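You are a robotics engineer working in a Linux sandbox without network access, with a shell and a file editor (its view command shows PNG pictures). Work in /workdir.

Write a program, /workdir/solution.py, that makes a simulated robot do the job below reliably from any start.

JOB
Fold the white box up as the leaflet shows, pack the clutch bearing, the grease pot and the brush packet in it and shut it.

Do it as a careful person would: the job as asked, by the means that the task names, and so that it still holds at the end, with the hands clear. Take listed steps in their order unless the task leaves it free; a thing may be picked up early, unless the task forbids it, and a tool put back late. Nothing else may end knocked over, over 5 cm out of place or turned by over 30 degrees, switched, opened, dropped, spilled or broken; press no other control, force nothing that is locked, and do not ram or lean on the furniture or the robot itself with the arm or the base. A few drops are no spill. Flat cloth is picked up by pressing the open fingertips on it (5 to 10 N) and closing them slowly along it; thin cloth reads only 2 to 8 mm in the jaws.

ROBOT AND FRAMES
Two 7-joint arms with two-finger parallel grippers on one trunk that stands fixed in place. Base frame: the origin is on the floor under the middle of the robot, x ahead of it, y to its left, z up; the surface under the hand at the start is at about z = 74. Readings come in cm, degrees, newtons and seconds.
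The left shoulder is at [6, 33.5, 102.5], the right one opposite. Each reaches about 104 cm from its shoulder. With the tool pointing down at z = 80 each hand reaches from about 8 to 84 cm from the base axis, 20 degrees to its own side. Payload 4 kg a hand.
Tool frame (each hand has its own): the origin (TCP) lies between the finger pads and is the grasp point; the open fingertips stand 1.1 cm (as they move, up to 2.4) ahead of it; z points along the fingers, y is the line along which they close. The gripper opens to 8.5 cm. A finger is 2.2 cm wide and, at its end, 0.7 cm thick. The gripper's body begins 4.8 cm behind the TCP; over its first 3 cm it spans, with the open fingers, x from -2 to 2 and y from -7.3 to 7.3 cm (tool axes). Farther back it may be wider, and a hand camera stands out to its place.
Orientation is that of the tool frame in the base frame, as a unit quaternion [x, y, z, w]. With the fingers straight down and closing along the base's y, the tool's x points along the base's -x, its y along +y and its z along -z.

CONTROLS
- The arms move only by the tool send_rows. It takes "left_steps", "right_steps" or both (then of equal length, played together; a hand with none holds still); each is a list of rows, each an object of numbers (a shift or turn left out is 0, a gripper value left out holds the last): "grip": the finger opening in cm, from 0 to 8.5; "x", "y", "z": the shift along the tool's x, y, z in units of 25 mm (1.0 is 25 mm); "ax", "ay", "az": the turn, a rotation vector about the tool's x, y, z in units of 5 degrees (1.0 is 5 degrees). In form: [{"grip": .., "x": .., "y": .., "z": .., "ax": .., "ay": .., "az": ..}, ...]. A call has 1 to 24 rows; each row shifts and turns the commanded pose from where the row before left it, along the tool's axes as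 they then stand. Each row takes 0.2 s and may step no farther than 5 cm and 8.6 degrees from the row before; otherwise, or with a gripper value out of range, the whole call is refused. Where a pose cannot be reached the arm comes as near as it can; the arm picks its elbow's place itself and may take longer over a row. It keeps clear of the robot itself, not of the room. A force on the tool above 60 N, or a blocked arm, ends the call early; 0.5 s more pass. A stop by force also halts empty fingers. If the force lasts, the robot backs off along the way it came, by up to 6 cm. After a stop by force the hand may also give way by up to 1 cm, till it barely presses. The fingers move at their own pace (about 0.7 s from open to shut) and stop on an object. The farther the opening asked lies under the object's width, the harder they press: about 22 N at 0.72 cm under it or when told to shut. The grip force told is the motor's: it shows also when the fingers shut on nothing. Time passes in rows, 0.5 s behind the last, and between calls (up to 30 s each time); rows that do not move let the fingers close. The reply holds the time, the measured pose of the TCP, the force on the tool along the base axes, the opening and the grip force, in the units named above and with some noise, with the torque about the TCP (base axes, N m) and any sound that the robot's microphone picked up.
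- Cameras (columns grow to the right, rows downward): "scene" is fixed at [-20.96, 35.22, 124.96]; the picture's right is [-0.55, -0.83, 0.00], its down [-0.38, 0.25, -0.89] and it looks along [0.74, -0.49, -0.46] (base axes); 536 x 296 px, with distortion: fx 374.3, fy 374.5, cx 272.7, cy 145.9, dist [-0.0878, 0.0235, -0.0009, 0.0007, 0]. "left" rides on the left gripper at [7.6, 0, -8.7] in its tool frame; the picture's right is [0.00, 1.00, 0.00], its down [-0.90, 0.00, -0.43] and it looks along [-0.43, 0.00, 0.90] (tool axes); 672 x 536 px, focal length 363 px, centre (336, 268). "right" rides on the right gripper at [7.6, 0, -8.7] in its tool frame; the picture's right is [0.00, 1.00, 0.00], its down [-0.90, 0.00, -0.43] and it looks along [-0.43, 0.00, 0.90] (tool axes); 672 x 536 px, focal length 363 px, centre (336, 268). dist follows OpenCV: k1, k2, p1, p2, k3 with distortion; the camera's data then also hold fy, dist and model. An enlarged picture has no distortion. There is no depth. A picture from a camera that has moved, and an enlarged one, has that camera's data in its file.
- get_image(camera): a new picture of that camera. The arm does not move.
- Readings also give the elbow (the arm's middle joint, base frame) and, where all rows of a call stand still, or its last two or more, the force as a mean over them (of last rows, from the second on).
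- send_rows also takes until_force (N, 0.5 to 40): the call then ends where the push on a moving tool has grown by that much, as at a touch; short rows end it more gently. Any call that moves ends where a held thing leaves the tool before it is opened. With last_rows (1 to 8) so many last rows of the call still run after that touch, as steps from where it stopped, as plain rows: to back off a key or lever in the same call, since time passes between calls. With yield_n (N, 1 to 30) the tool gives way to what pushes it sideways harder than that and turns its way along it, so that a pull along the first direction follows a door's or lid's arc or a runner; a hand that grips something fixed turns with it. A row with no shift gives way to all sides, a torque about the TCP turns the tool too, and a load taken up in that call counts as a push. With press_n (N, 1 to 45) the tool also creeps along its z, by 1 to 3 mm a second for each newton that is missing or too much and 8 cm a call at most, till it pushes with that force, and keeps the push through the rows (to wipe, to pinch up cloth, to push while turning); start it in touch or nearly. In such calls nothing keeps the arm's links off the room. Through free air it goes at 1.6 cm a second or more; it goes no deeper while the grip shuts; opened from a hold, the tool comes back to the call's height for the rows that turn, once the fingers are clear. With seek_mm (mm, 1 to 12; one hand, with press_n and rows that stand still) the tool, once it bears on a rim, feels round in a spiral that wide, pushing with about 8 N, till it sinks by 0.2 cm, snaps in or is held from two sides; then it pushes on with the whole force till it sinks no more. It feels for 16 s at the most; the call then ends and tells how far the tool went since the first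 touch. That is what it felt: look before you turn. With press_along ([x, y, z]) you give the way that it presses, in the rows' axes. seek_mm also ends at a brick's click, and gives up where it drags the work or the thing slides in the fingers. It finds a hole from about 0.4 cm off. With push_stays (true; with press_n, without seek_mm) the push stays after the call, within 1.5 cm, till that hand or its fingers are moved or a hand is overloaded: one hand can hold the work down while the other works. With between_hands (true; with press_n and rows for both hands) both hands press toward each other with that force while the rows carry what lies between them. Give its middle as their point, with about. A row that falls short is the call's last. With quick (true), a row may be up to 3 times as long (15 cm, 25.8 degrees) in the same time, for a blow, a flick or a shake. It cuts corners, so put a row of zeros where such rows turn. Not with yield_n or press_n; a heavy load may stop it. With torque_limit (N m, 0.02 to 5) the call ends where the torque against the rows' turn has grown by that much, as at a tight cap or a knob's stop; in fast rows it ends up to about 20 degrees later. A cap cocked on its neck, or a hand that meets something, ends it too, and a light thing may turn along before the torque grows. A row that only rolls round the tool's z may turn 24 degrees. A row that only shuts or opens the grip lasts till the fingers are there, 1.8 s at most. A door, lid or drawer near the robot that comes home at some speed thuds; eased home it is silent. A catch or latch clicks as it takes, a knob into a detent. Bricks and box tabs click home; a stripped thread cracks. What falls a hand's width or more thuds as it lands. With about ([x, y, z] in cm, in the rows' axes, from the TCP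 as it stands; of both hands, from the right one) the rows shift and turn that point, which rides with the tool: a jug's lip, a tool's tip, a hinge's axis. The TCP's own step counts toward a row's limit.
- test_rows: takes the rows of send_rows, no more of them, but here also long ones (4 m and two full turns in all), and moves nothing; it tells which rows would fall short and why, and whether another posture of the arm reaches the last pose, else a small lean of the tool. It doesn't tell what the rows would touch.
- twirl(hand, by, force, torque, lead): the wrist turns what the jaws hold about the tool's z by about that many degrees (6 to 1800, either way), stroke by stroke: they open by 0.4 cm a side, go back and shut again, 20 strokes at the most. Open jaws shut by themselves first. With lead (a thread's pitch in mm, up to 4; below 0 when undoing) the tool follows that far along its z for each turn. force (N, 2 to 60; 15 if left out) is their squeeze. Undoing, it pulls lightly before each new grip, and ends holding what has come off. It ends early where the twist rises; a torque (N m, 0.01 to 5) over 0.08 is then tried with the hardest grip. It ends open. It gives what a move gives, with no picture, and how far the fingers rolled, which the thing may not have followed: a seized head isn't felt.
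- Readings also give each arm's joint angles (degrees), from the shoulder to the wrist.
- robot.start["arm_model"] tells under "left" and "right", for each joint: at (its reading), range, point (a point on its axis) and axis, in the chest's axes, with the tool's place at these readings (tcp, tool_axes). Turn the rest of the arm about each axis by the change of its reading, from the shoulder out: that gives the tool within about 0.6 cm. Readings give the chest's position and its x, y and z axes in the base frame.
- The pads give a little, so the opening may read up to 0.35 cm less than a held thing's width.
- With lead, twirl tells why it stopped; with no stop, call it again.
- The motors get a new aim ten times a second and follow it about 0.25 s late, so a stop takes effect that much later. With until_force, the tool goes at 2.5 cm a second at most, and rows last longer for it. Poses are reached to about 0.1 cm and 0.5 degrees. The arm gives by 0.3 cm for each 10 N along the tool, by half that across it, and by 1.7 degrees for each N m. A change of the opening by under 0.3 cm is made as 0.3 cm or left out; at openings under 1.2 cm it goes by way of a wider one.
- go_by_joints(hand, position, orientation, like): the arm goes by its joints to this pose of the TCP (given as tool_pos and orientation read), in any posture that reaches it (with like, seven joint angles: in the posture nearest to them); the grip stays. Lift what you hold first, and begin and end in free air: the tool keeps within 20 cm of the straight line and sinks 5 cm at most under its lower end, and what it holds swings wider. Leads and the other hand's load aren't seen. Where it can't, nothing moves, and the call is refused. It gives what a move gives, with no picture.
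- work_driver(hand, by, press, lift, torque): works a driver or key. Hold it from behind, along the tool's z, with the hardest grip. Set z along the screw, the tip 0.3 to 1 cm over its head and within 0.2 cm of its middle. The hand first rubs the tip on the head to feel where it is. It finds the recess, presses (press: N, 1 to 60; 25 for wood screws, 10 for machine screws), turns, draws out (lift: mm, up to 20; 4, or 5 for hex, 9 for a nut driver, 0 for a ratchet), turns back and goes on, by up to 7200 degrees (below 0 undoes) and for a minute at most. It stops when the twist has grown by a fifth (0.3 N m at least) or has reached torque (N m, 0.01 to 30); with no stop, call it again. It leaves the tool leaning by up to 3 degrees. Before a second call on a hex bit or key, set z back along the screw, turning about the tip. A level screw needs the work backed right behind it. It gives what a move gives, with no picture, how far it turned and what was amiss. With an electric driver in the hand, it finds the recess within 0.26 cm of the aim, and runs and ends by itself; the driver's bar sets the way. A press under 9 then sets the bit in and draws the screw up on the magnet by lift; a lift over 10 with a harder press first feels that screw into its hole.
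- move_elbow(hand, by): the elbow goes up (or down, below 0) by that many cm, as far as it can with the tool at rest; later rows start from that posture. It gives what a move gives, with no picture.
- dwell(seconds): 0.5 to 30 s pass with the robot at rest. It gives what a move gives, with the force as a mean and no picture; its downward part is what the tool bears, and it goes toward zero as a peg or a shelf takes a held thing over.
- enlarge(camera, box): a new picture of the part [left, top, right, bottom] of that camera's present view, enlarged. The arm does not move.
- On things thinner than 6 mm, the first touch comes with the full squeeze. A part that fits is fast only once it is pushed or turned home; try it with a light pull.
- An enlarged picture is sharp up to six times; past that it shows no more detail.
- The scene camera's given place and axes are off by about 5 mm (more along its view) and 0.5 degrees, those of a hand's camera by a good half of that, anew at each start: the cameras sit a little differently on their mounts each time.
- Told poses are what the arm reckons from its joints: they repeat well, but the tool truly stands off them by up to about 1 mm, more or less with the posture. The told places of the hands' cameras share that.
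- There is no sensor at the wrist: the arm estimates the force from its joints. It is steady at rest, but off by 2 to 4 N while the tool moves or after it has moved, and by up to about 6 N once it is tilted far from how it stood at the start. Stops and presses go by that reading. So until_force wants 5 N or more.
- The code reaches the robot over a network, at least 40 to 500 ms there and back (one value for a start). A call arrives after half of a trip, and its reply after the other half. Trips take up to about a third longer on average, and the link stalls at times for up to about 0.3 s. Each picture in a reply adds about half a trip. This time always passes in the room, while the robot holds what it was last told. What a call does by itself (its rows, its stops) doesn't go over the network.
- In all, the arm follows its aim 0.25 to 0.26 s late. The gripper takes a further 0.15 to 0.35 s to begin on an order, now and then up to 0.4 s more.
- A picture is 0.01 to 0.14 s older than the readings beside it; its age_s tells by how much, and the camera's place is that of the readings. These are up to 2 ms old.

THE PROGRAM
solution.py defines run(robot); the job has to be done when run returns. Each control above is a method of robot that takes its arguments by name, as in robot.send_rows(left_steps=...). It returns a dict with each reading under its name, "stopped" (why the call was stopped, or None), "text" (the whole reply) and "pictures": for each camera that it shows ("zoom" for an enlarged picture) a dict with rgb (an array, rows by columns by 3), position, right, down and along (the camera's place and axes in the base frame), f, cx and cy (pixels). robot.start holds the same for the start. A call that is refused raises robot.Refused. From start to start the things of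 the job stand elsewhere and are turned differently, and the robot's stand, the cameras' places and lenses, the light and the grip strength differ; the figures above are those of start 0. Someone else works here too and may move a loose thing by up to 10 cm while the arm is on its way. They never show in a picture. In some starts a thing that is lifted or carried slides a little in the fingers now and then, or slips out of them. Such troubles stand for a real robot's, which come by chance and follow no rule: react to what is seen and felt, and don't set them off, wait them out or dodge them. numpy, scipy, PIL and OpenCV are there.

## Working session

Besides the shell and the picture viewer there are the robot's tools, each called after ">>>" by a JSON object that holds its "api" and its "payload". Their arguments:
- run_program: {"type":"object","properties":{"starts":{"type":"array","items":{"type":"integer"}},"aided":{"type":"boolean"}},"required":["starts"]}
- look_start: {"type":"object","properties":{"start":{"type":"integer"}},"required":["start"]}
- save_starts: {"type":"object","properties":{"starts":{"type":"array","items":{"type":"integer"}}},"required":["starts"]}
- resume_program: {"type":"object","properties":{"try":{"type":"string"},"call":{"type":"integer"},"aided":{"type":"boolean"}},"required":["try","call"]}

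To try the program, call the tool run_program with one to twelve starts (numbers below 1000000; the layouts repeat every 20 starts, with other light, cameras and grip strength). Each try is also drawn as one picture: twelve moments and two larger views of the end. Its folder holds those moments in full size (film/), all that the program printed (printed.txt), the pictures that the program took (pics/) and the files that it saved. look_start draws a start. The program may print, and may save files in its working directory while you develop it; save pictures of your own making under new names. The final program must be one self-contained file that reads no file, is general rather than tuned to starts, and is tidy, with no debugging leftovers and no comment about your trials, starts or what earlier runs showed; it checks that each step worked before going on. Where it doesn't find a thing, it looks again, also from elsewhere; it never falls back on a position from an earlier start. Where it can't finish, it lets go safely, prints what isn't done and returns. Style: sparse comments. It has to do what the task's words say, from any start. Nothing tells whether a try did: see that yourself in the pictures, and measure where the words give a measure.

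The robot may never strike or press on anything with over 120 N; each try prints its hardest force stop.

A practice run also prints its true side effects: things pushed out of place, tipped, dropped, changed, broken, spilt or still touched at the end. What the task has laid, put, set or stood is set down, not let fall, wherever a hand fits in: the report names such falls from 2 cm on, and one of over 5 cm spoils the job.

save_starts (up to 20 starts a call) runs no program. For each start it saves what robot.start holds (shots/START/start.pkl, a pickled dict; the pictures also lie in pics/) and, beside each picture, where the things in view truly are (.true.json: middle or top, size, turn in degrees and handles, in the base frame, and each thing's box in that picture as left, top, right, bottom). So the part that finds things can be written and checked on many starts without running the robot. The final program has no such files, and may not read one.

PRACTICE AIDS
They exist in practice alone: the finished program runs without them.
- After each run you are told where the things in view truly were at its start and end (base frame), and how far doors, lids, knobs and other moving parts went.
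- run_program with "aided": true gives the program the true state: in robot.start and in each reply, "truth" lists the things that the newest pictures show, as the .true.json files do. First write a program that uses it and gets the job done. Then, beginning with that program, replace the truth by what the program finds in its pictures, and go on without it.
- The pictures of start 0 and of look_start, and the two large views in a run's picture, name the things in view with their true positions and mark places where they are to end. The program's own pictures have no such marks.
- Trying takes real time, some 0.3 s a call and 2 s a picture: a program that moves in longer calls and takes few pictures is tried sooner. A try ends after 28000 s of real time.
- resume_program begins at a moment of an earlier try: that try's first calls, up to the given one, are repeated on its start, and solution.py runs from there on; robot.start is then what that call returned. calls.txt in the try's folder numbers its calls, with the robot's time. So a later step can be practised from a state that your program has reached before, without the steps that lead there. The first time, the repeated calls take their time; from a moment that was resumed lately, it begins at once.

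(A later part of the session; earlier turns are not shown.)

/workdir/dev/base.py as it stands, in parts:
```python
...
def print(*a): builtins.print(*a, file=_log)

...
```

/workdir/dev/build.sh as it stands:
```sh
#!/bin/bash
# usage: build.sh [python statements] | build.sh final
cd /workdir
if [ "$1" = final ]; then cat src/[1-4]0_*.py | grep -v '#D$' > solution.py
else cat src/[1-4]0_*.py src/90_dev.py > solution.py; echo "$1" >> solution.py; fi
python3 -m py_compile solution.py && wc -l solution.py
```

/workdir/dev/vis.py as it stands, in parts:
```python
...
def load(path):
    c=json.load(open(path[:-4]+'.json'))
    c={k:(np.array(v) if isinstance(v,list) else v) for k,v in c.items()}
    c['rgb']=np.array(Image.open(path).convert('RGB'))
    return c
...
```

>>> {"api": "run_program", "payload": {"starts": [63402,96765,152276], "aided": true}}

```text
start 63402: the program ran to its end; ended at 636 s after 323 calls; force stops 0; side effects: none; picture: runs/072_start63402/film.png
truly, at the start (base frame, cm): white box middle [50.9, 1.6, 74.1], turned -103.0 degrees; clutch bearing middle [42.1, 23.7, 74.9], turned -65.0 degrees; white box inside top [51.0, 1.6, 74.3], turned -103.0 degrees; grease pot middle [51.1, 19.9, 74.9], turned 121.0 degrees; brush packet middle [61.9, 19.5, 74.9], turned -6.0 degrees; red t-shirt middle [69.1, 52.9, 79.3], its own corners (two of the hem, then the upper outer ends) [[78.6, 50.2, 74.2], [73.7, 52.0, 74.1], [78.9, 61.1, 75.3], [76.9, 57.7, 74.4]], the middle of its top edge [66.6, 52.7, 83.3], 11% lying open; white box right side middle [48.8, -7.9, 74.1], turned to 0.0 degrees (shut 90.0, open 0.0); white box right front ear middle [38.5, -5.6, 74.1], turned to -0.0 degrees (shut 90.0, open 0.0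); white box right back ear middle [58.7, -10.1, 74.1], turned to 0.0 degrees (shut 90.0, open 0.0); white box front wall middle [40.8, 3.9, 74.1], turned to -0.0 degrees (shut 90.0, open 0.0); white box wall top middle [38.5, 4.4, 74.1], turned to 0.0 degrees (shut 90.0, open 0.0); white box inner wall middle [36.1, 4.9, 74.1], turned to 0.0 degrees (shut 90.0, open 0.0); white box back wall middle [60.9, -0.6, 74.1], turned to -0.0 degrees (shut 90.0, open 0.0); white box left side middle [53.0, 11.2, 74.1], turned to 0.0 degrees (shut 90.0, open 0.0); white box left front ear middle [42.8, 13.4, 74.1], turned to -0.0 degrees (shut 90.0, open 0.0); white box right lid wing middle [68.8, -11.4, 74.1], turned to 0.0 degrees (shut 90.0, open 0.0)
truly, at the end (base frame, cm): white box left lid wing middle [39.6, 18.8, 76.6], turned to 87.2 degrees (shut 90.0, open 0.0); white box right lid wing middle [39.8, 4.2, 76.6], turned to 87.2 degrees (shut 90.0, open 0.0); white box left side middle [39.4, 19.2, 76.3], turned to 89.1 degrees (shut 90.0, open 0.0); white box right side middle [39.6, 3.8, 76.3], turned to 89.2 degrees (shut 90.0, open 0.0); white box lid middle [40.0, 11.5, 78.2], turned to 90.3 degrees (shut 90.0, open 0.0); white box wall top middle [31.7, 11.4, 78.4], turned to 82.3 degrees (shut 90.0, open 0.0); white box back wall middle [47.7, 11.6, 76.3], turned to 90.6 degrees (shut 90.0, open 0.0); white box lid flap middle [32.6, 11.4, 76.5], turned to 98.9 degrees (shut 90.0, open 0.0); white box inner wall middle [32.0, 11.4, 76.4], turned to 96.6 degrees (shut 90.0, open 0.0); white box front wall middle [31.3, 11.4, 76.3], turned to 89.3 degrees (shut 90.0, open 0.0); red t-shirt middle [69.1, 52.9, 79.3], its own corners (two of the hem, then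 the upper outer ends) [[78.6, 50.2, 74.2], [73.7, 52.0, 74.1], [78.9, 61.1, 75.3], [76.9, 57.7, 74.4]], the middle of its top edge [66.6, 52.7, 83.3], 11% lying open
truly, parts that move: white box right side turns from 90 (shut) to 0 (open) degrees: 0 at the start, 0 to 153.6 on the way, 89.2 at the end; white box right front ear turns from 90 (shut) to 0 (open) degrees: -0 at the start, -56.1 to 145.1 on the way, 89.5 at the end; white box right back ear turns from 90 (shut) to 0 (open) degrees: 0 at the start, -56.1 to 148.8 on the way, 90 at the end; white box front wall turns from 90 (shut) to 0 (open) degrees: -0 at the start, -0 to 90.2 on the way, 89.3 at the end; white box wall top turns from 90 (shut) to 0 (open) degrees: 0 at the start, 0 to 97.6 on the way, 82.3 at the end; white box inner wall turns from 90 (shut) to 0 (open) degrees: 0 at the start, 0 to 109.7 on the way, 96.6 at the end; white box back wall turns from 90 (shut) to 0 (open) degrees: -0 at the start, -0.2 to 90.6 on the way, 90.6 at the end; white box left side turns from 90 (shut) to 0 (open) degrees: 0 at the start, 0 to 154.4 on the way, 89.1 at the end
Trying to find the blank and make room round it: stopped in row 3 (left hand): the held thing left the tool.
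The box is folded, packed and shut.

start 96765: the program ran to its end; ended at 586 s after 297 calls; force stops 0; side effects: none; picture: runs/072_start96765/film.png
truly, at the start (base frame, cm): white box middle [50.3, -0.1, 74.1], turned -69.0 degrees; clutch bearing middle [42.5, 24.4, 74.9], turned -94.0 degrees; white box inside top [50.5, -0.1, 74.3], turned -69.0 degrees; grease pot middle [52.2, 21.6, 74.9], turned 123.0 degrees; brush packet middle [62.1, 22.9, 74.9], turned 20.0 degrees; white box right side middle [53.8, -9.3, 74.1], turned to 0.0 degrees (shut 90.0, open 0.0); white box right front ear middle [44.0, -13.0, 74.1], turned to -0.0 degrees (shut 90.0, open 0.0); white box right back ear middle [63.3, -5.6, 74.1], turned to 0.0 degrees (shut 90.0, open 0.0); red t-shirt middle [69.1, 52.9, 79.3], its own corners (two of the hem, then the upper outer ends) [[78.6, 50.2, 74.2], [73.7, 52.0, 74.1], [78.9, 61.1, 75.3], [76.9, 57.7, 74.4]], the middle of its top edge [66.6, 52.7, 83.3], 11% lying open; white box front wall middle [40.7, -3.8, 74.1], turned to -0.0 degrees (shut 90.0, open 0.0); white box back wall middle [59.9, 3.5, 74.1], turned to -0.0 degrees (shut 90.0, open 0.0); white box wall top middle [38.4, -4.6, 74.1], turned to 0.0 degrees (shut 90.0, open 0.0); white box inner wall middle [36.2, -5.5, 74.1], turned to 0.0 degrees (shut 90.0, open 0.0); white box left side middle [46.9, 9.0, 74.1], turned to 0.0 degrees (shut 90.0, open 0.0); white box right lid wing middle [72.4, -1.2, 74.1], turned to 0.0 degrees (shut 90.0, open 0.0); white box left front ear middle [37.1, 5.3, 74.1], turned to -0.0 degrees (shut 90.0, open 0.0)
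truly, at the end (base frame, cm): white box inside top [40.1, 9.7, 74.3], turned -84.0 degrees; white box right lid wing middle [40.9, 2.5, 76.6], turned to 87.3 degrees (shut 90.0, open 0.0); white box left lid wing middle [39.5, 17.0, 76.6], turned to 87.2 degrees (shut 90.0, open 0.0); white box right side middle [40.7, 2.1, 76.3], turned to 89.4 degrees (shut 90.0, open 0.0); white box left side middle [39.2, 17.4, 76.3], turned to 89.1 degrees (shut 90.0, open 0.0); white box lid middle [40.4, 9.8, 78.2], turned to 90.4 degrees (shut 90.0, open 0.0); white box wall top middle [32.2, 9.0, 78.4], turned to 81.7 degrees (shut 90.0, open 0.0); white box back wall middle [48.1, 10.5, 76.3], turned to 90.5 degrees (shut 90.0, open 0.0); white box lid flap middle [33.1, 9.0, 76.5], turned to 97.6 degrees (shut 90.0, open 0.0); white box inner wall middle [32.5, 9.0, 76.4], turned to 97.2 degrees (shut 90.0, open 0.0); white box front wall middle [31.8, 8.9, 76.3], turned to 89.4 degrees (shut 90.0, open 0.0); red t-shirt middle [69.1, 52.9, 79.3], its own corners (two of the hem, then the upper outer ends) [[78.6, 50.2, 74.2], [73.7, 52.0, 74.1], [78.9, 61.1, 75.3], [76.9, 57.7, 74.4]], the middle of its top edge [66.6, 52.7, 83.3], 11% lying open
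truly, parts that move: white box right side turns from 90 (shut) to 0 (open) degrees: 0 at the start, 0 to 154.4 on the way, 89.4 at the end; white box right front ear turns from 90 (shut) to 0 (open) degrees: -0 at the start, -58.6 to 146.3 on the way, 89.5 at the end; white box right back ear turns from 90 (shut) to 0 (open) degrees: 0 at the start, -58.6 to 147.7 on the way, 89.8 at the end; white box front wall turns from 90 (shut) to 0 (open) degrees: -0 at the start, -0 to 90.4 on the way, 89.4 at the end; white box back wall turns from 90 (shut) to 0 (open) degrees: -0 at the start, -0.2 to 90.6 on the way, 90.5 at the end; white box wall top turns from 90 (shut) to 0 (open) degrees: 0 at the start, 0 to 98.1 on the way, 81.7 at the end; white box inner wall turns from 90 (shut) to 0 (open) degrees: 0 at the start, 0 to 109.5 on the way, 97.2 at the end; white box left side turns from 90 (shut) to 0 (open) degrees: 0 at the start, 0 to 155.4 on the way, 89.1 at the end
The box is folded, packed and shut.

start 152276: the program ran to its end; ended at 615 s after 303 calls; force stops 0; side effects: none; picture: runs/072_start152276/film.png
truly, at the start (base frame, cm): white box middle [37.0, -25.9, 74.1], turned -78.0 degrees; clutch bearing middle [32.8, 1.6, 74.9], turned -63.0 degrees; white box inside top [37.1, -25.9, 74.3], turned -78.0 degrees; grease pot middle [40.6, 2.7, 74.9], turned 86.0 degrees; brush packet middle [49.7, 2.4, 74.9], turned 14.0 degrees; white box right back ear middle [49.0, -33.3, 74.1], turned to 0.0 degrees (shut 90.0, open 0.0); white box right lid wing middle [58.7, -30.2, 74.1], turned to 0.0 degrees (shut 90.0, open 0.0); white box right side middle [39.0, -35.4, 74.1], turned to 0.0 degrees (shut 90.0, open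 0.0); white box back wall middle [47.0, -23.7, 74.1], turned to -0.0 degrees (shut 90.0, open 0.0); box leaflet middle [60.0, -58.5, 87.3], turned -91.0 degrees; white box lid middle [56.5, -21.7, 74.1], turned to 0.0 degrees (shut 90.0, open 0.0); red t-shirt middle [59.1, 32.9, 79.3], its own corners (two of the hem, then the upper outer ends) [[68.5, 30.2, 74.2], [63.7, 32.1, 74.1], [68.9, 41.1, 75.3], [66.9, 37.7, 74.4]], the middle of its top edge [56.6, 32.7, 83.3], 11% lying open; white box right front ear middle [28.8, -37.6, 74.1], turned to -0.0 degrees (shut 90.0, open 0.0); white box lid flap middle [65.6, -19.7, 74.1], turned to 0.0 degrees (shut 90.0, open 0.0); white box left back ear middle [44.9, -14.2, 74.1], turned to 0.0 degrees (shut 90.0, open 0.0); white box left lid wing middle [55.0, -13.0, 74.1], turned to 0.0 degrees (shut 90.0, open 0.0)
truly, at the end (base frame, cm): white box inside top [39.9, -0.3, 74.3], turned -89.0 degrees; white box right lid wing middle [40.1, -7.6, 76.5], turned to 87.3 degrees (shut 90.0, open 0.0); white box left lid wing middle [39.8, 6.9, 76.5], turned to 87.3 degrees (shut 90.0, open 0.0); white box right side middle [39.9, -8.0, 76.3], turned to 89.6 degrees (shut 90.0, open 0.0); white box left side middle [39.6, 7.3, 76.3], turned to 89.4 degrees (shut 90.0, open 0.0); white box lid middle [40.2, -0.3, 78.1], turned to 91.0 degrees (shut 90.0, open 0.0); white box wall top middle [31.9, -0.5, 78.4], turned to 80.8 degrees (shut 90.0, open 0.0); white box back wall middle [47.9, -0.2, 76.3], turned to 90.6 degrees (shut 90.0, open 0.0); white box lid flap middle [32.8, -0.5, 76.3], turned to 97.5 degrees (shut 90.0, open 0.0); white box inner wall middle [32.3, -0.5, 76.4], turned to 98.1 degrees (shut 90.0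, open 0.0); white box front wall middle [31.6, -0.5, 76.3], turned to 89.4 degrees (shut 90.0, open 0.0); red t-shirt middle [59.1, 32.9, 79.2], its own corners (two of the hem, then the upper outer ends) [[68.5, 30.2, 74.2], [63.7, 32.1, 74.1], [68.9, 41.2, 75.3], [66.9, 37.7, 74.4]], the middle of its top edge [56.6, 32.7, 83.3], 11% lying open
truly, parts that move: white box right back ear turns from 90 (shut) to 0 (open) degrees: 0 at the start, -63.1 to 148.6 on the way, 90 at the end; white box right lid wing turns from 90 (shut) to 0 (open) degrees: 0 at the start, 0 to 101.6 on the way, 87.3 at the end; white box right side turns from 90 (shut) to 0 (open) degrees: 0 at the start, 0 to 155.7 on the way, 89.6 at the end; white box back wall turns from 90 (shut) to 0 (open) degrees: -0 at the start, -0.1 to 90.6 on the way, 90.6 at the end; white box lid turns from 90 (shut) to 0 (open) degrees: 0 at the start, -18.4 to 91 on the way, 91 at the end; white box right front ear turns from 90 (shut) to 0 (open) degrees: -0 at the start, -63.1 to 144.3 on the way, 89.5 at the end; white box lid flap turns from 90 (shut) to 0 (open) degrees: 0 at the start, 0 to 168.7 on the way, 97.5 at the end; white box left back ear turns from 90 (shut) to 0 (open) degrees: 0 at the start, -56.2 to 147.8 on the way, 90 at the end
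The box is folded, packed and shut.
```

```bash
cd /workdir && dev/build.sh final; for d in $(ls -d runs/* | tail -3); do echo $d; sed -n '/== 11/,/== 12/p' $d/log.txt | grep -E "see#|prior|TROUBLE|put" | cut -c1-60; done
```

```text
1096 solution.py
runs/072_start152276
480   see#230  [ 0.08  0.08 -0.67] sh 0.57  
485 put clutch bearing L[3.2 -0.1 0.6] F[-0 -2 -0]  box[-0.1
489   see#236  [ 0.03 -0.01 -0.46] sh 0.81  
prior shifted
503   see#246  [ 5.03 -2.99 -0.45] sh 0.01  
503   see#246 far [ 2.24  0.01 -0.55] sh 0.12  
503   see#246 far [-1.04  3.05  0.03] sh 0.18  
509 put grease pot L[-2.0 3.6 0.8] F[-1 -1 -0]  box[-0.0 0.0
513   see#252  [ 3.8  -2.86  3.99] sh 0.05  
513   see#252 far [ 0.02 -0.   -0.44] sh 0.80  
529   see#262  [ 0.01 -0.01 -0.55] sh 0.41  
529   see#262 far [ 0.01 -0.01 -0.55] sh 0.41  
529   see#262 far [ 0.01 -0.01 -0.55] sh 0.41  
535 put brush packet L[-2.2 -3.1 0.7] F[-1 -1 -0]  box[-0.0 
538   see#268  [ 0.02 -0.01 -0.43] sh 0.81  
runs/072_start63402
502   see#250  [ 0.04 -0.32  0.13] sh 0.20  
502   see#250 far [-2.91  0.18  0.51] sh 0.02  
502   see#250 far [-7.63 -1.14  9.15] sh 0.05  
509 put clutch bearing L[3.2 0.0 0.6] F[-0 1 2]  box[0.1 0.1
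513   see#256  [-0.23  0.08 -0.44] sh 0.64  
prior shifted
528   see#266  [ 4.77 -2.93 -2.66] sh 0.01  
528   see#266 far [ 1.97 -0.22 -0.39] sh 0.10  
528   see#266 far [ -7.     3.08 -15.65] sh 0.03  
534 put grease pot L[-2.0 3.5 1.1] F[-0 -0 -0]  box[0.2 -0.1
537   see#272  [ 3.4  -3.39  8.55] sh 0.07  
537   see#272 far [-0.24  0.06 -0.37] sh 0.68  
551   see#282  [-0.15 -0.17  0.6 ] sh 0.29  
551   see#282 far [-0.16 -0.19  0.66] sh 0.29  
551   see#282 far [-9.03 -0.4  -1.46] sh 0.08  
558 put brush packet L[-2.3 -3.1 0.7] F[1 -0 -0]  box[0.2 -0
562   see#288  [-0.21  0.04 -0.36] sh 0.71  
runs/072_start96765
453   see#223  [-0.02  0.44 -0.31] sh 0.51  
453   see#223 far [-1.83  0.43 -0.08] sh 0.41  
453   see#223 far [-8.05 -1.2   8.72] sh 0.04  
460 put clutch bearing L[3.2 -0.1 0.5] F[0 -0 0]  box[0.0 -0
464   see#229  [-0.06  0.09 -0.16] sh 0.81  
prior shifted
478   see#239  [ 4.95 -2.55 -2.64] sh 0.03  
478   see#239 far [ 2.14  0.28 -0.16] sh 0.12  
478   see#239 far [ -6.83   3.46 -16.9 ] sh 0.02  
485 put grease pot L[-2.1 3.6 0.7] F[-0 -1 1]  box[0.1 -0.1]
489   see#245  [ 3.74 -2.63  3.92] sh 0.05  
489   see#245 far [-0.04  0.17 -0.25] sh 0.78  
504   see#255  [-0.07  0.29 -0.65] sh 0.62  
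509 put brush packet L[-2.1 -3.1 0.7] F[-1 0 -0]  box[0.1 -0
513   see#261  [-0.    0.14 -0.15] sh 0.79  
```

```bash
cd /workdir && for s in 916 1225; do cut -c1-130 runs/055_start$s/printed.txt | uniq -c | head -6; done; python3 - <<'EOF'
import glob,pickle,numpy as np
n=0;runs=set()
for f in sorted(glob.glob('/workdir/runs/0[3-6]*/see*.pkl')):
    d=pickle.load(open(f,'rb')); b=d['truth'].get('white box')
    if not b or 'left side' not in d['before'] and 'right side' not in d['before']: continue
    n+=1; runs.add(f.split('/')[3]); e=np.hypot(b['centre'][0]-d['before']['x'],b['centre'][1]-d['before']['y'])
    if e>2.5: print(f[14:],round(e,1),[k for k in ('front','flap','back') if k in d['before']])
print(n,len(runs))
EOF
```

```text
      1 Trying to find the box and the things: not all three things are to be seen.
      3 Trying to stand a side up: the right side did not stay up.
      6 Trying to raise the front wall: the front wall did not come up.
      1 Not done: raise the front wall, and what follows it.
      6 Trying to make room: a pose is out of reach.
      1 Not done: make room, and what follows it.
052_start4/see300.pkl 3.2 ['front', 'flap', 'back']
052_start4/see305.pkl 3.3 ['front', 'flap', 'back']
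052_start4/see316.pkl 2.6 ['front', 'flap', 'back']
052_start4/see332.pkl 2.8 ['front', 'flap', 'back']
061_start102/see262.pkl 2.7 ['front', 'flap']
756 47
```

```bash
cd /workdir && ls && ls dev && cat dev/build.sh && wc -l src/* solution.py && diff -r src dev/src_070
```

```text
__pycache__
dev
pics
runs
shots
solution.py
src
start0
tmp
base.py
brief.sh
build.sh
cases.pkl
e1.py
e2.py
e3.py
e4.py
e5.py
e6.py
e7.py
e8.py
final_064.py
final_070.py
final_1.py
inhand.pkl
key.sh
lib.py
lifts.sh
log.sh
old
ov.py
packed.py
r1.py
r2.py
r3.py
r4.py
reg.py
s8_retry.pkl
sheet.py
src_048
src_055
src_064
src_070
sum.sh
t1.py
t10.py
t11.py
t12.py
t13.py
t14.py
t15.py
t16.py
t17.py
t18.py
t19.py
t2.py
t3.py
t4.py
t5.py
t6.py
t7.py
t8.py
t9.py
vis.py
#!/bin/bash
# usage: build.sh [python statements] | build.sh final
cd /workdir
if [ "$1" = final ]; then cat src/[1-4]0_*.py | grep -v '#D$' > solution.py
else cat src/[1-4]0_*.py src/90_dev.py > solution.py; echo "$1" >> solution.py; fi
python3 -m py_compile solution.py && wc -l solution.py
   190 src/10_motion.py
   216 src/20_vision.py
    54 src/30_ways.py
   681 src/40_job.py
    50 src/90_dev.py
  1096 solution.py
  2287 total
diff -r src/20_vision.py dev/src_070/20_vision.py
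64,66c64
<         orange = (light > .3) & (tint > np.maximum(.75, 1.7 + 18 * green)) & (green < .02) & (green > -.2)
<         overexposed_orange = (r > 240) & (tint > 1.4) & (abs(green) < .07)
<         self.colours = {'clutch bearing': orange | overexposed_orange,
---
>         self.colours = {'clutch bearing': (light > .3) & (tint > np.maximum(.75, 1.7 + 18 * green)) & (green < .02) & (green > -.2),
diff -r src/40_job.py dev/src_070/40_job.py
541c541
<             self.locate([self.view(hand) for hand in HANDS])
---
>             self.look(h)
546,551c546
<         in_view = self.note_items(view)
<         if name not in in_view:
<             self.frame()
<             self.find(name)
<             self.face(1)
<         found = {n: self.stowed(n) for n in (name, *in_view)}
---
>         found = {n: self.stowed(n) for n in self.note_items(view)}
```

```bash
cd /workdir && cat src/40_job.py
```

```text
SLOTS = {'clutch bearing': (3.2, 0), 'grease pot': (-2, 3.6), 'brush packet': (-2.2, -3.1)}
CARRY = 3.6


class Job(Arms):
    def __init__(self, robot):
        super().__init__(robot)
        self.mounts = {h: np.zeros(6) for h in HANDS}
        self.box, self.items, self.unpacked, self.surveyed = None, {}, list(ITEMS), []
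        self.places = self.free = self.edge = self.site = self.pin = None
        self.calibrated = self.sited = False
        self.lead, self.attempt, self.push = 1, 0, 22

    # Looking

    def view(self, h):
        self.last.update(self.robot.get_image(camera=h))
        return View(self.last['pictures'][h], self.mounts[h])

    def face(self, side):
        self.frame(self.box['x'], self.box['y'], self.box['yaw'], side)

    def locate(self, views, creases=(), reach=(0, 3, 12), calibrate=False):
        """Finds the box anew and measures these creases, which come with the angles expected of them."""
        creases, found = dict(creases), []
        for far in reach:
            box = {**self.box, **creases}
            box = fit(views, search(views, box, far, 2 * far) if far else box)[0]
            for name, expected in creases.items():
                angles = range(-48 * ('ear' in name), 121, 4)
                box[name] = max(angles, key=lambda deg: sum(v.match({**box, name: deg}) for v in views) - 4 * abs(deg - expected))
            box, share = fit(views, box, creases, calibrate)
            seen(self, box, share, creases, far, calibrate)  #D
            if share > .3:
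                found.append((share - .04 * min(3, np.hypot(box['x'] - self.box['x'], box['y'] - self.box['y'])), box))
            if share > .55:
                break
        if not found:
            raise Trouble('the box is not to be seen')
        self.box = max(found, key=lambda f: f[0])[1]
        self.face(self.side)

    def look(self, h, creases=()):
        self.locate([self.view(h)], creases)

    def overview(self):
        """Both hands look at the box from its two sides."""
        self.face(1)
        self.move({h: self.swing(h, [2, 16 * s, 20], 90 * s, 8.5) for h, s in zip(HANDS, (1, -1))})
        views = [self.view(h) for h in HANDS]
        lids = [dict(back=back, lid=lid) for back in range(0, 91, 10) for lid in range(0, back + 1, 10)]
        for _ in range(2 if 'back' in self.box else 0):
            self.box.update(max(lids, key=lambda lid: sum(v.match({**self.box, **lid}) for v in views)))
            self.box = fit(views, self.box)[0]
        self.locate(views)
        return views

    def note_items(self, view, far=14):
        """Updates the places of the things in this view and gives their names."""
        found = {name: find_item(view, self.box, name, self.items[name][0] if name in self.items else view.at[:2], far) for name in ITEMS}
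        found = {name: place for name, place in found.items() if place}
        seen_items(self, found)  #D
        self.items.update(found)
        return found

    def survey(self):
        """Finds the flat blank and the things from high up, and picks the site where the blank is to be folded."""
        self.frame()
        views = [self.view(h) for h in HANDS if not self.attempt]
        homes = {h: self.robot.start[h + '_tool_pos'][:2] for h in HANDS}
        self.move({h: [([*self.local(h)[0][:2], 36], self.local(h)[1], 4.8, 0)] for h in HANDS}, loaded=True)
        elsewhere = rot(Z, 110 * self.attempt - 90) @ X * 9 * bool(self.attempt)
        for h, (x, y) in homes.items():
            self.settle(h, elsewhere + [min(x, 48), y, 36])
        views += [self.view(h) for h in HANDS]
        self.surveyed += views
        x, y = np.mean(list(homes.values()), 0)
        self.box, self.items, known = dict(x=x - 6, y=y - 6, yaw=0), {}, self.items
        for mount in self.mounts.values():
            mount *= self.calibrated
        self.locate(views, reach=[32], calibrate=not self.calibrated)
        self.calibrated = True
        for view in views[::-1]:
            if len(self.items) < len(ITEMS):
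                self.note_items(view, 40)
        self.items = {**known, **self.items}
        if len(self.items) < len(ITEMS):
            raise Trouble('not all three things are to be seen')
        self.places, self.free = clear_table(self.surveyed, self.box, self.items)
        x, y = np.moveaxis(self.places, 2, 0)
        self.edge = x[(self.free.sum(1) > 35).argmax(), 0]
        # The hands need room on both sides of the box, and a strip of table before its front.
        blocked = cv2.boxFilter(1. - self.free, -1, (49, 38), anchor=(27, 5), normalize=False)
        cost = blocked + .2 * abs(y) + 1e3 * abs(x - max(45, self.edge + 21))
        self.site = self.places[np.unravel_index(cost.argmin(), cost.shape)]
        self.lead = 1 if self.site[1] > 0 else -1
        dbg('edge', self.edge, 'site', self.site, 'blocked', blocked.flat[cost.argmin()]); dump_map(self)  #D

    # Small moves

    def aside(self, h, z=14):
        """A way to where a hand waits."""
        at = A([32, self.site[1] + (22 if h == 'left' else -22), TABLE + z])
        return self.swing(h, self.axes.T @ (at - self.origin))

    def wide(self, h, u):
        return [u, 14 if h == self.own else -14, 14]

    def unpin(self):
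        """Lifts the holding hand, once the working hand has made room for it."""
        if self.pin:
            holder, worker = HANDS[::1 if self.pin[0] == 'left' else -1]
            tip, R = self.local(worker)
            if tip[0] > -10:
                self.go(worker, (self.wide(worker, tip[0]), R))
            self.pin = None
            self.rise(holder, 9)

    def station(self, holder, at, R, worker, hover, az=0, creases=()):
        """One hand pins the card to the table; the other comes and looks at its work."""
        pin = holder, at[0], round(at[1] * self.side)
        if pin != self.pin:
            self.unpin()
            over = self.swing(holder, [*at, 10], azimuth(R[:, 0]))
            self.move({holder: over[:-1] + [([*at, 10], R, 4.8, 0)], worker: self.swing(worker, self.wide(worker, hover[0]), az)})
            self.go(holder, ([*at, .9], R, 3))
            self.pin = pin
            self.press(holder, 45, [{}] * 3)
            self.press(holder, 45, self.shift(holder, self.force(holder) * [1, 1, 0] / 22, 2))
        self.go(worker, *self.swing(worker, hover, az))
        self.look(worker, creases)
        if norm(self.local(holder)[0][:2] - at) > 1.8:
            raise Trouble('the box has moved under the holding hand')

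    def touch(self, h, tip, R):
        """Goes down at this place till the fingertips touch, and gives their height."""
        tip = A(tip, float)
        self.go(h, (tip + 7 * Z, R), (tip + .7 * Z, R, 3))
        self.go(h, (tip - .8 * Z, R, .15), until_force=6)
        return self.local(h)[0][2]

    def back_off(self):
        """Lets go of everything, a held thing on the table, and draws both hands back and apart."""
        self.frame(0, self.box['y'] if self.box else 0)
        holder, self.pin = self.pin and self.pin[0], None
        for h in sorted(HANDS, key=lambda h: h == holder):
            self.cmd[h], out = self.pose(h), Y if h == 'left' else -Y
            tip, R = self.local(h)
            with suppress(Trouble, self.robot.Refused):
                if h == holder:
                    self.rise(h, 9)
                elif tip[2] < 19:
                    if self.opening(h) > max(3, self.gap[h] + .3):
                        self.go(h, ([*tip[:2], .3], R, .3), until_force=7, loaded=True)
                    self.go(h, (self.local(h)[0], R, 2, min(8.5, self.opening(h) + 1.5)), loaded=True)
                    self.go(h, (self.local(h)[0] - 6 * R[:, 2], R, 2), loaded=True)
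            with suppress(Trouble, self.robot.Refused):
                tip, R = self.local(h)
                self.go(h, (tip + max(0, min(5, 22 - tip[2])) * Z + out * np.clip(14 - tip @ out, 0, 10) * self.sited, R, 4), loaded=True)

    # Carrying

    def best_turn(self, name, az):
        """The turn of the hand, near az, at which its fingers have room beside the thing."""
        at, turn = self.items[name]
        things = [(self.items[n][0], max(ITEMS[n]) / 2) for n in ITEMS if n != name]
        if self.box.get('front'):
            R, t = placed(self.box)['floor']
            things += [((R @ [*p, 0] + t)[:2], .3) for k in range(-7, 8) for s in (-7.6, 7.6) for p in ((k, s), (s, k))]

        def room(deg):
            fingers = at + np.outer([1, -1], cs(deg + 90)) * (ITEMS[name][1] / 2 + 1.6)
            return min(1.8, *(norm(fingers - p, axis=1).min() - r for p, r in things)) - abs(deg - az) / 300

        turns = turn % 180 - A([180, 0]) if name == 'brush packet' else np.arange(-150, 31, 15)
        return max((deg for deg in turns if -151 < deg < 46), key=room)

    def find(self, name):
        """Looks for a thing from where the left hand is, then from higher up and from round about."""
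        at = self.items[name][0]
        for step in (None, (0, 0), (8, -8), (-6, -10), (-6, 10)):
            if step:
                self.go('left', *self.swing('left', [*at + step, 24], -90 if step[1] <= 0 else 0, 8))
            if name in self.note_items(self.view('left'), 24 if step else 12):
                return
        raise Trouble(f'the {name} is not to be seen')

    def pick(self, name):
        h, width, az = 'left', ITEMS[name][1], -90
        self.frame()
        for _ in range(4):
            at, az = self.items[name][0], self.best_turn(name, az)
            self.go(h, *self.swing(h, [*at, 8], az, width + 2))
            self.find(name)
            if norm(self.items[name][0] - self.local(h)[0][:2]) < 2 and self.local(h)[0][2] < 10:
                break
        at, az = self.items[name][0], self.best_turn(name, az)
        R = tool(az)
        self.go(h, *self.swing(h, [*at, 5.5], az, width + 2))
        if self.go(h, ([*at, .45], R, .5), until_force=9):
            raise Trouble(f'the fingers met something on the way down to the {name}')
        self.go(h, ([*at, .45], R, 1, width - .5), loaded=True)
        say(self, 'grip %s %.2f' % (name, self.opening(h)), h, '')  #D
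        if abs(self.opening(h) - width) > .4:
            raise Trouble(f'the {name} is not in the fingers')
        self.carry(name, ([*at, CARRY], R, 1.5))

    def carry(self, name, *way, **options):
        try:
            self.go('left', *way, loaded=True, carrying=True, **options)
        finally:
            at, R = self.pose('left')
            self.items[name] = at[:2], azimuth(R[:, 0])

    def put(self, name, at):
        """Sets the held thing down and lets go."""
        h, R = 'left', tool(-90)
        self.carry(name, *self.swing(h, [*at, CARRY], -90, self.gap[h]))
        self.carry(name, ([*at, 1.5], R, .5), ([*at, .3], R, .2), until_force=7)
        say(self, 'put %s' % name, h, '')  #D
        self.go(h, (self.local(h)[0], R, 1, ITEMS[name][1] + 1), loaded=True)
        self.go(h, ([*at, 8], R, 3))

    def set_aside(self, name):
        self.pick(name)
        x, y = np.moveaxis(self.places, 2, 0)
        lacks = [9.5 - distance_transform_edt(self.free), self.site[1] + 20 - y, max(33, self.edge + 8) - x]
        lacks += [8.5 - norm(self.places - self.items[n][0], axis=2) for n in ITEMS if n != name]
        cost = 20 * np.maximum(0, lacks).sum(0) + norm(self.places - self.items[name][0], axis=2)
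        self.put(name, self.places[np.unravel_index(cost.argmin(), cost.shape)])

    def in_the_way(self, margin=19):
        return sorted((n for n in ITEMS if self.items[n][0][1] < self.site[1] + margin), key=lambda n: -self.items[n][0][1])

    def make_room(self):
        """Sets aside the things that lie where the box is to be folded."""
        self.frame()
        self.move({'right': self.aside('right', 30)})
        for _ in range(3):
            for name in self.in_the_way():
                self.set_aside(name)
            self.go('left', *self.swing('left', [*self.site + [0, 20], 24], -90, 8))
            self.note_items(self.view('left'))
            if not self.in_the_way(17):
                return
        raise Trouble('a thing still lies in the way')

    def slide_blank(self):
        """Presses on the flat blank and slides it to the site, first away from what stands on its right."""
        self.face(1)
        h, R, above = 'right', tool(90), [4, 0, 16]
        self.move({'left': self.aside('left'), h: self.swing(h, above, 90, 8)})
        for _ in range(6):
            self.look(h)
            lack = self.site - self.origin[:2]
            self.sited = norm(lack) < 1.8 and abs(self.yaw) < 4
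            if self.sited:
                return
            at = A([4, 0, self.touch(h, [4, 0, CARD], R) - .6])
            self.go(h, (at, R, .2), (at + np.clip(lack[1], 0, 4) * Y, R, 1), loaded=True)
            # The card creeps under the fingertips and turns only while it slides, so both way and turn are made longer.
            strokes = 2 * int(np.ceil(max(0, abs(self.yaw) * 1.3 - norm(lack) - 3) / 12))
            self.box.update(x=self.site[0], y=self.site[1], yaw=0)
            self.frame(*self.site + .1 * lack)
            start, turn = self.local(h)[0], azimuth(self.local(h)[1][:, 0]) - 90
            way = [(at + (start - at) * [k, k, 0] + 3 * (-1) ** i * X * (k > 0), tool(90 + turn * (1.5 * k - .5)), 1)
                   for i, k in enumerate(np.linspace(1, 0, strokes + 2)[1:])]
            self.go(h, *way, loaded=True)
            say(self, 'slid', h, '')  #D
            self.go(h, (at + 2 * Z, way[-1][1], .7), (above, R, 4.8))
        raise Trouble('the blank does not follow the hand')

    def set_out(self):
        self.survey()
        self.make_room()
        self.slide_blank()

    def regain(self):
        """After a trouble: finds the box again and, while it is being folded, clears what has come too near it."""
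        views = self.overview()
        if self.box.get('flap', 0) < 65:
            self.note_items(views[0])
            if self.in_the_way(18):
                self.make_room()

    def grip_front(self, grip, R, opening):
        h = self.other
        self.go(h, (grip - 5 * R[:, 2], R, 4.8, opening), (grip, R, 2))
        self.go(h, (grip, R, 2, .4), loaded=True)
        say(self, 'front grip %.2f' % self.opening(h), h, 'FW')  #D
        if not .55 < self.opening(h) < 1.5:
            raise Trouble('the front wall is not in the fingers')

    def slide_tray(self, x):
        """Takes the tray by its front wall and slides it to this distance from the robot."""
        self.unpin()
        self.face(self.lead)
        if abs(self.box['x'] - x) < 1.5:
            return
        h, R, grip = self.other, tool(90), A([-7.83, 0, 1.6])
        self.move({self.own: self.aside(self.own), h: self.swing(h, grip + 9 * Z, 90, 3)})
        self.grip_front(grip, R, 3)
        self.box.update(x=x, y=self.site[1], yaw=0)
        self.face(self.lead)
        self.go(h, (grip, R, 1.5), loaded=True)
        self.go(h, (grip, R, 1.5, 3), loaded=True)
< truncated lines 309-395 >
... self.look(self.own, {**dict.fromkeys(ears, 82), 'left side': 82, 'right side': 82})
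        if min(self.box[ear] for ear in ears) < 50:
            raise Trouble('an ear did not stay in')

    def at_front(self, az):
        self.face(-self.lead)
        self.station(self.own, (3.5, 0), tool(45, 30, X + Y), self.other, [-13, -1, 13], az, self.doubt('front'))

    def raise_front(self):
        """One fingertip lifts the edge a little by friction; the other ducks under it and carries it up."""
        self.at_front(0)
        h, long = self.other, 8.93 - .15 * self.attempt
        first, second = A([1.1, 1.65, 0]), A([1.1, -1.65, -1.5])
        turn = lambda yaw, roll=-25, lean=20: rot(Z, yaw) @ tool(0, lean, -X) @ rot(X, roll)
        at = lambda r, deg, R, pad, step=1, z=0: (-END_U * X + r * ray(deg, -X) + z * Z - R @ pad * [1, 0, 1] - .25 * Y, R, step, 2.6)
        if self.box.get('front', 0) > 25:
            return
        R = turn(9, 0, -3)
        self.gap[h] = 2.6
        z = self.touch(h, at(long + 1, 0, R, first)[0], R) + (R @ first)[2]
        self.go(h, at(long - .9, 0, R, first, .4, z), loaded=True)
        say(self, 'in', h, 'FW WT IW')  #D
        self.go(h, at(long - .9, 15, R, first, .3, z), at(long - .8, 15, turn(9), first, 1, z), at(long - .7, 15, turn(0), first, 1, z),
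                at(long - .6, 15, turn(-9), second, 1, z), loaded=True)
        say(self, 'duck', h, 'FW WT IW')  #D
        self.go(h, *[at(long - .4, deg, turn(-9), second) for deg in (22, 30, 45, 60, 75, 90)], loaded=True)
        say(self, 'up', h, 'FW WT IW')  #D
        self.go(h, ([-16, 0, 9], turn(0, 0, 10), 2), ([-19, 0, 9], tool(), 3), ([-15, -1, 14], tool(), 4))
        self.look(h, {'front': 42})
        if self.box['front'] < 22:
            raise Trouble('the front wall did not come up')

    def crease_rim(self):
        h, R = self.other, tool(90, 15, -X)
        way = [(*w, 2.3) for w in ((40, 0), (55, 0), (70, 0), (90, 0), (92, 25), (92, 50), (92, 70))] + [(90, 85, 1.8), (88, 100, 1.3), (88, 115, 1.2)]
        self.go(h, ([-19, 0, 11], tool(90), 4, 3.6), ([-20.6, 0, 2.2], R, 3))
        self.go(h, *[rolling(*w, 15, 3.6) for w in way], loaded=True)
        self.wait(4)
        say(self, 'creased', h, 'FW WT IW LS RS LFE RFE')  #D
        self.go(h, ([-8.4, 0, 6], R, 1, 4.4), ([-9, 0, 11], tool(90), 2))
        say(self, 'rel', h, 'FW WT IW LS RS LFE RFE')  #D
        self.box.update(front=50, rim=52, inner=0)

    def roll_inner_wall(self):
        """Rolls the inner wall down over the ears."""
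        h = self.other
        if self.box['inner']:
            # An inner wall that is bent already lies too flat to push on; the near finger raises the front wall instead.
            over = [([u, 0, 3.9], tool(90, 35, -X), 1.5, 3) for u in (-16, -9, -7.1)]
        else:
            over = [rolling(*w, 2.7, 15, 4.4) for w in ((35, 57), (50, 57), (66, 60), (76, 70), (80, 82), (82, 95), (83, 110))]
        down = [rolling(*w) for w in ((85, 120, 2.8, 15), (88, 125, 3.5, 10), (89, 140, 3.5, 5), (90, 152, 3.4, 0)) for _ in range(2)]
        self.box.update(front=50, rim=56, inner=50)
        self.go(h, ([-17, 0, 10], over[0][1], 3, over[0][3]))
        for way in (over, down[:4], down[4:]):
            self.go(h, *way, loaded=True)
            say(self, 'roll %.2f %.2f' % (self.gap[h], self.opening(h)), h, 'FW WT IW')  #D
            if self.force(h)[2] > 25:
                raise Trouble('the inner wall is caught')

    def lock_tabs(self):
        """Squeezes the double wall, lifting it so that its tabs clear the floor, and draws them into their slots."""
        h, R = self.other, tool(90)
        squeeze = [rolling(90, *w) for w in ((158, 3.15, 0), (165, 2.85, 0), (172, 2.6, 0), (180, 2.4, 0), (184, 2.3, 0, .5)) for _ in range(2)]
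        for _ in range(4):
            self.go(h, *squeeze, loaded=True)
            say(self, 'squeeze %.2f %.2f' % (self.gap[h], self.opening(h)), h, 'FW WT IW')  #D
            if self.opening(h) < 1.15:
                break
            self.go(h, *[([-7, 0, z], R, 1, 2.6) for z in (2.2, 2.2, 2.2, 1.8, 1.4)], loaded=True)
            say(self, 'reopen %.2f %.2f' % (self.gap[h], self.opening(h)), h, 'FW WT IW')  #D
        else:
            raise Trouble('the tabs are caught on the floor')
        for z in (.9, .55, .2):
            if self.clicks < 2 and self.force(h)[2] < 30:
                self.go(h, ([-7.83, 0, z], R, .15), loaded=True)
                say(self, 'drag %.2f' % self.opening(h), h, 'FW WT IW')  #D
        self.go(h, (self.local(h)[0], R, .4), (self.local(h)[0], R, 1, 3), loaded=True)
        self.go(h, ([-7.83, 0, 7], R, 3), ([-9, -1, 14], R, 4.8))

    def roll_front(self):
        self.at_front(90)
        h, R = self.other, tool(90)
        if self.box['front'] < 75:
            self.clicks = 0
            if 'rim' not in self.box:
                self.crease_rim()
            self.roll_inner_wall()
            self.lock_tabs()
        elif self.clicks < 2:
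            self.go(h, ([-7.4, 0, 7], R, 3, 4), ([-7.4, 0, 1.4], R, 1.5), loaded=True)
            self.lock_tabs()
        loose = dict(self.box, front=50, rim=56, inner=50)
        self.box.update({name: 90 for name in self.box if 'side' in name or 'front ear' in name}, rim=82, inner=97)
        self.look(h, {'front': 90})
        if self.box['front'] < 75:
            self.box = loose
            raise Trouble('the front wall did not lock')
        for v, z in ((0, 4), (4.2, 3.9), (-4.2, 3.9)):
            if self.clicks < 2:
                at = A([-7.7, v, 0])
                self.go(h, (at + 6 * Z, R, 3, 0), (at + 5 * Z, R, .5), (at + z * Z, R, .3), (at + z * Z, R), (at + 8 * Z, R, 1.5), loaded=True)
                say(self, 'seat', h, 'FW WT IW')  #D
        if self.clicks < 2:
            if self.attempt < 2:
                raise Trouble('the tabs did not click home')
            print('The front wall stands, but its tabs were not heard to click.')

    def bring_lid_near(self):
        self.slide_tray(min(38, np.sqrt(70.3 ** 2 - (33.5 - abs(self.site[1])) ** 2) - 31))

    def fold_wing(self, side):
        """The wings are left half folded: their spring against the sides is what keeps the lid shut."""
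        self.face(side)
        self.station(self.other, (20, -2.3), tool(0, 12, -Y), self.own, [21, 6, 14], 0, self.doubt(self.own + ' wing'))
        self.stand_up(self.own + ' wing', 3.45, 0, 20, 105, 2, 52)

    def fold_flap(self):
        self.face(self.lead)
        self.station(self.other, (17, 0), tool(-45, 20, -X - Y), self.own, [29, 0, 13], -90, self.doubt('flap'))
        self.stand_up('flap', 3.52, -90, 8, 169, 8, 100)

    # Packing and shutting

    def stowed(self, name):
        """Whether a thing lies in the tray, clear of where wings and flap come down, and whether it lies in its slot."""
        (at, turn), (long, short) = self.items[name], ITEMS[name]
        at = (self.axes.T @ ([*at, TABLE] - self.origin))[:2]
        along = np.abs(cs(turn - self.yaw))
        half = (long * along + short * along[::-1]) / 2 if long > short else long / 2
        return max(abs(at - [.5, 0]) + half) < 6.9, max(abs(at - SLOTS[name])) < 1

    def pack(self, name):
        """Carries a thing low, in through the open back between the ears' tips."""
        h, R, slot = 'left', tool(-90), SLOTS[name]
        self.face(1)
        self.move({'right': self.aside('right')})
        self.pick(name)
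        self.face(1)
        u, v, _ = self.local(h)[0]
        way = []
        if max(abs(u), abs(v)) > 8:
            v = v if u > 11 else np.copysign(max(13, abs(v)), v)
            way = [([14, np.clip(v, -13, 13), 4.6], R), ([14, 0, 5], R, 3), ([3, 0, 5], R)]
        self.carry(name, *self.swing(h, [u, v, CARRY], -90, self.gap[h]), *way, ([*slot, 5], R))
        with suppress(Trouble):
            self.locate([self.view(hand) for hand in HANDS])
        self.put(name, slot)
        self.go(h, ([0, 0, 15], R, 4.8, 8))
        view = self.view(h)
        self.locate([view])
        in_view = self.note_items(view)
        if name not in in_view:
            self.frame()
            self.find(name)
            self.face(1)
        found = {n: self.stowed(n) for n in (name, *in_view)}
        if len(found) == len(ITEMS) and all(inside for inside, _ in found.values()):
            self.unpacked = []
        else:
            self.unpacked = [n for n in ITEMS if (not found[n][1] if n in found else n in self.unpacked)]
        if name in self.unpacked:
            raise Trouble(f'the {name} does not lie in its place')

    def pack_all(self):
        for _ in range(2 * len(ITEMS)):
            self.pack(self.unpacked[0])
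            if not self.unpacked:
                return
        raise Trouble('the things do not stay in their places')

    def lift_lid(self):
        """Takes the lid by a wing and creases the back wall's foot, so that the lid's edge stays off the table.
        The hand turns less than the lid, or its wrist would come too near the robot."""
        h, R, foot, pad = self.own, tool(), A([END_U, 0, CARD / 2]), A([18.5, 7.2, 2.1])
        held = lambda deg, turn: (foot + rot(-Y, deg) @ (pad - foot) - 1.1 * rot(-Y, turn) @ Z, rot(-Y, turn) @ R, 1.5)
        grip = held(0, 0)[0]
        self.go(h, (grip + Y + 10 * Z, R, 4.8, 5), (grip + Y, R, 2), (grip, R, .5), loaded=True)
        for way in ([(grip, R, 2, 0)], [held(deg, deg * .58) for deg in np.linspace(7, 77, 11)]):
            self.go(h, *way, loaded=True)
            say(self, 'wing grip %.2f' % self.opening(h), h, 'BW lid LLW RLW')  #D
            if self.opening(h) < .1:
                raise Trouble('the wing is not in the fingers')
        self.wait(4)
        say(self, 'top %.2f' % self.opening(h), h, 'BW lid LLW RLW')  #D
        way = [held(deg, deg - 32) for deg in np.linspace(70, 42, 5)]
        self.go(h, *way, loaded=True)
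        tip, R, _ = way[-1]
        self.go(h, (tip, R, 1, 5), loaded=True)
        self.go(h, (tip - 5 * R[:, 2], R, 2), ([16, 16, 16], tool(), 4, 0))
        self.box['back'] = 30
        say(self, 'lifted', h, 'BW lid LLW RLW')  #D

    def tuck_wings(self):
        """Pushes the lid over from behind, then both hands hold the wings in while they pass the sides' tops."""
        own, other, R, grip = self.own, self.other, tool(-90, 10, -Y), A([-7.83, -4, 2.2])
        only = 'BW lid LLW RLW LF LS RS'  #D
        self.move({own: self.swing(own, [14, 16, 12]), other: self.swing(other, [-8, -8, 12], -90, 2.6)})
        self.grip_front(grip, R, 2.6)
        if self.box['back'] < 25:
            self.lift_lid()
        edge = [(A([END_U + 1.3, 4.2, -1.9]) + 19.45 * ray(deg), tool(), 2) for deg in range(14, 79, 8)]
        self.go(own, (edge[0][0] + [1.5, 11, 6], tool()), (edge[0][0] + [1.5, 0, 0], tool()))
        self.go(own, *edge, *[pushing(lid, 12.3, 4.2, tool()) for lid in (0, 10, 20, 32)], pushing(32, 11, 2.3, tool(0, 30, X)), loaded=True)
        say(self, 'up', 'both', only)  #D
        spread = ((3.3, 0), (4.8, 0), (6.3, 0), (7.8, 0), (9.3, .2), (10.3, 1.2), (10.2, 2.4), (9.8, 3.3))
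        self.go(own, *[straddling(32, *w) for w in spread], loaded=True)
        self.go(other, (grip, R, 2, 2.6), loaded=True)
        tip, beside, *_ = guiding(32, 10.5)
        self.go(other, (grip - 3 * R[:, 2], R, 2), ([-11, -16, 6], tool(-90), 4), (tip - 3 * Y, beside, 4, 0), (tip, beside))
        say(self, 'near', 'both', only)  #D
        both = lambda *way: self.move({own: [straddling(*w) for w in way], other: [guiding(lid, out + .2) for lid, out, _ in way]}, loaded=True)
        both((36, 9.8, 3.3), (36, 9, 3.55), (36, 8.3, 3.75), (36, 7.5, 3.85), (36, 6.5, 3.85))
        say(self, 'squeezed', 'both', only)  #D
        for lid in (42, 46, 50, 56, 63):
            both((lid, 6.5, 3.85))
            say(self, 'down', 'both', only)  #D
            if self.force(own)[2] > 14:
                raise Trouble('a wing is caught on a side')
        both((63, 8.3, 3.6))
        tip, beside, *_ = guiding(64, 12)
        self.go(other, (tip, beside), (tip + [0, -8, 8], tool(-90), 4))
        self.go(own, straddling(64, 8.3, 1.5), straddling(66, 7.5, 0), straddling(68, 5, 0), loaded=True)
        say(self, 'unroll', own, only)  #D

    def shut(self):
        self.face(self.lead)
        h = self.own
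        self.box = {'back': 0, 'lid': 0, **self.box}
        if self.box['lid'] < 50:
            self.tuck_wings()
        else:
            self.go(h, *self.swing(h, [0, 3.6, 20], 0, 2.7), straddling(self.box['lid'] - 15, 5, 0), loaded=True)
        for lids in ((72, 76), (80,), (84,), (88, 89.5, 90.3)):
            self.go(h, *[straddling(lid, 5, 0) for lid in lids], loaded=True)
            say(self, 'down', h, 'BW lid LLW RLW LF')  #D
            if lids[-1] < 85 and self.force(h)[2] > 14:
                raise Trouble('the flap is caught on the front wall')
        self.wait(12)
        self.go(h, ([-3, 3.6, 6], tool(), .3), ([-3, 4, 10], tool(), 2))
        self.go(h, (self.wide(h, 0), tool()))
        wings = dict.fromkeys(('left wing', 'right wing'), 88)
        self.box.update(wings)
        views = self.overview()
        self.locate(views, {'lid': self.box['lid'], **wings})
        if self.box['back'] < 85 or self.box['lid'] < 87 or min(self.box[wing] for wing in wings) < 60:
            raise Trouble('the lid did not stay flush with its wings inside')

    def steps(self):
        yield 'find the blank and make room round it', self.set_out
        for side in (-self.lead, self.lead):
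            yield 'stand a side up', lambda: self.fold_side(side)
        yield 'turn the ears in', self.fold_ears
        yield 'raise the front wall', self.raise_front
        yield 'roll the front wall over', self.roll_front
        yield 'bring the lid within reach', self.bring_lid_near
        for side in (-self.lead, self.lead):
            yield 'fold a wing', lambda: self.fold_wing(side)
        yield 'fold the flap', self.fold_flap
        yield 'set the tray straight', lambda: self.slide_tray(max(40, self.edge + 11))
        yield 'pack the things', self.pack_all
        yield 'shut the lid', self.shut


def run(robot):
    job = Job(robot)
    job, skip = resumed(job)  #D
    number = -1  #D
    for text, step in job.steps():
        number += 1  #D
        if begin(job, number, text, skip): continue  #D
        for job.attempt in range(8):
            try:
                if job.attempt and job.sited:
                    job.regain()
                step()
                break
            except (Trouble, robot.Refused) as trouble:
                print(f'Trying to {text}: {trouble}.')
                say(job, 'TROUBLE %s' % trouble, 'both')  #D
                if job.attempt >= RETRIES: return  #D
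                job.back_off()
        else:
            print(f'Not done: {text}, and what follows it.')
            return
    say(job, 'END')  #D
    print('The box is folded, packed and shut.')
```

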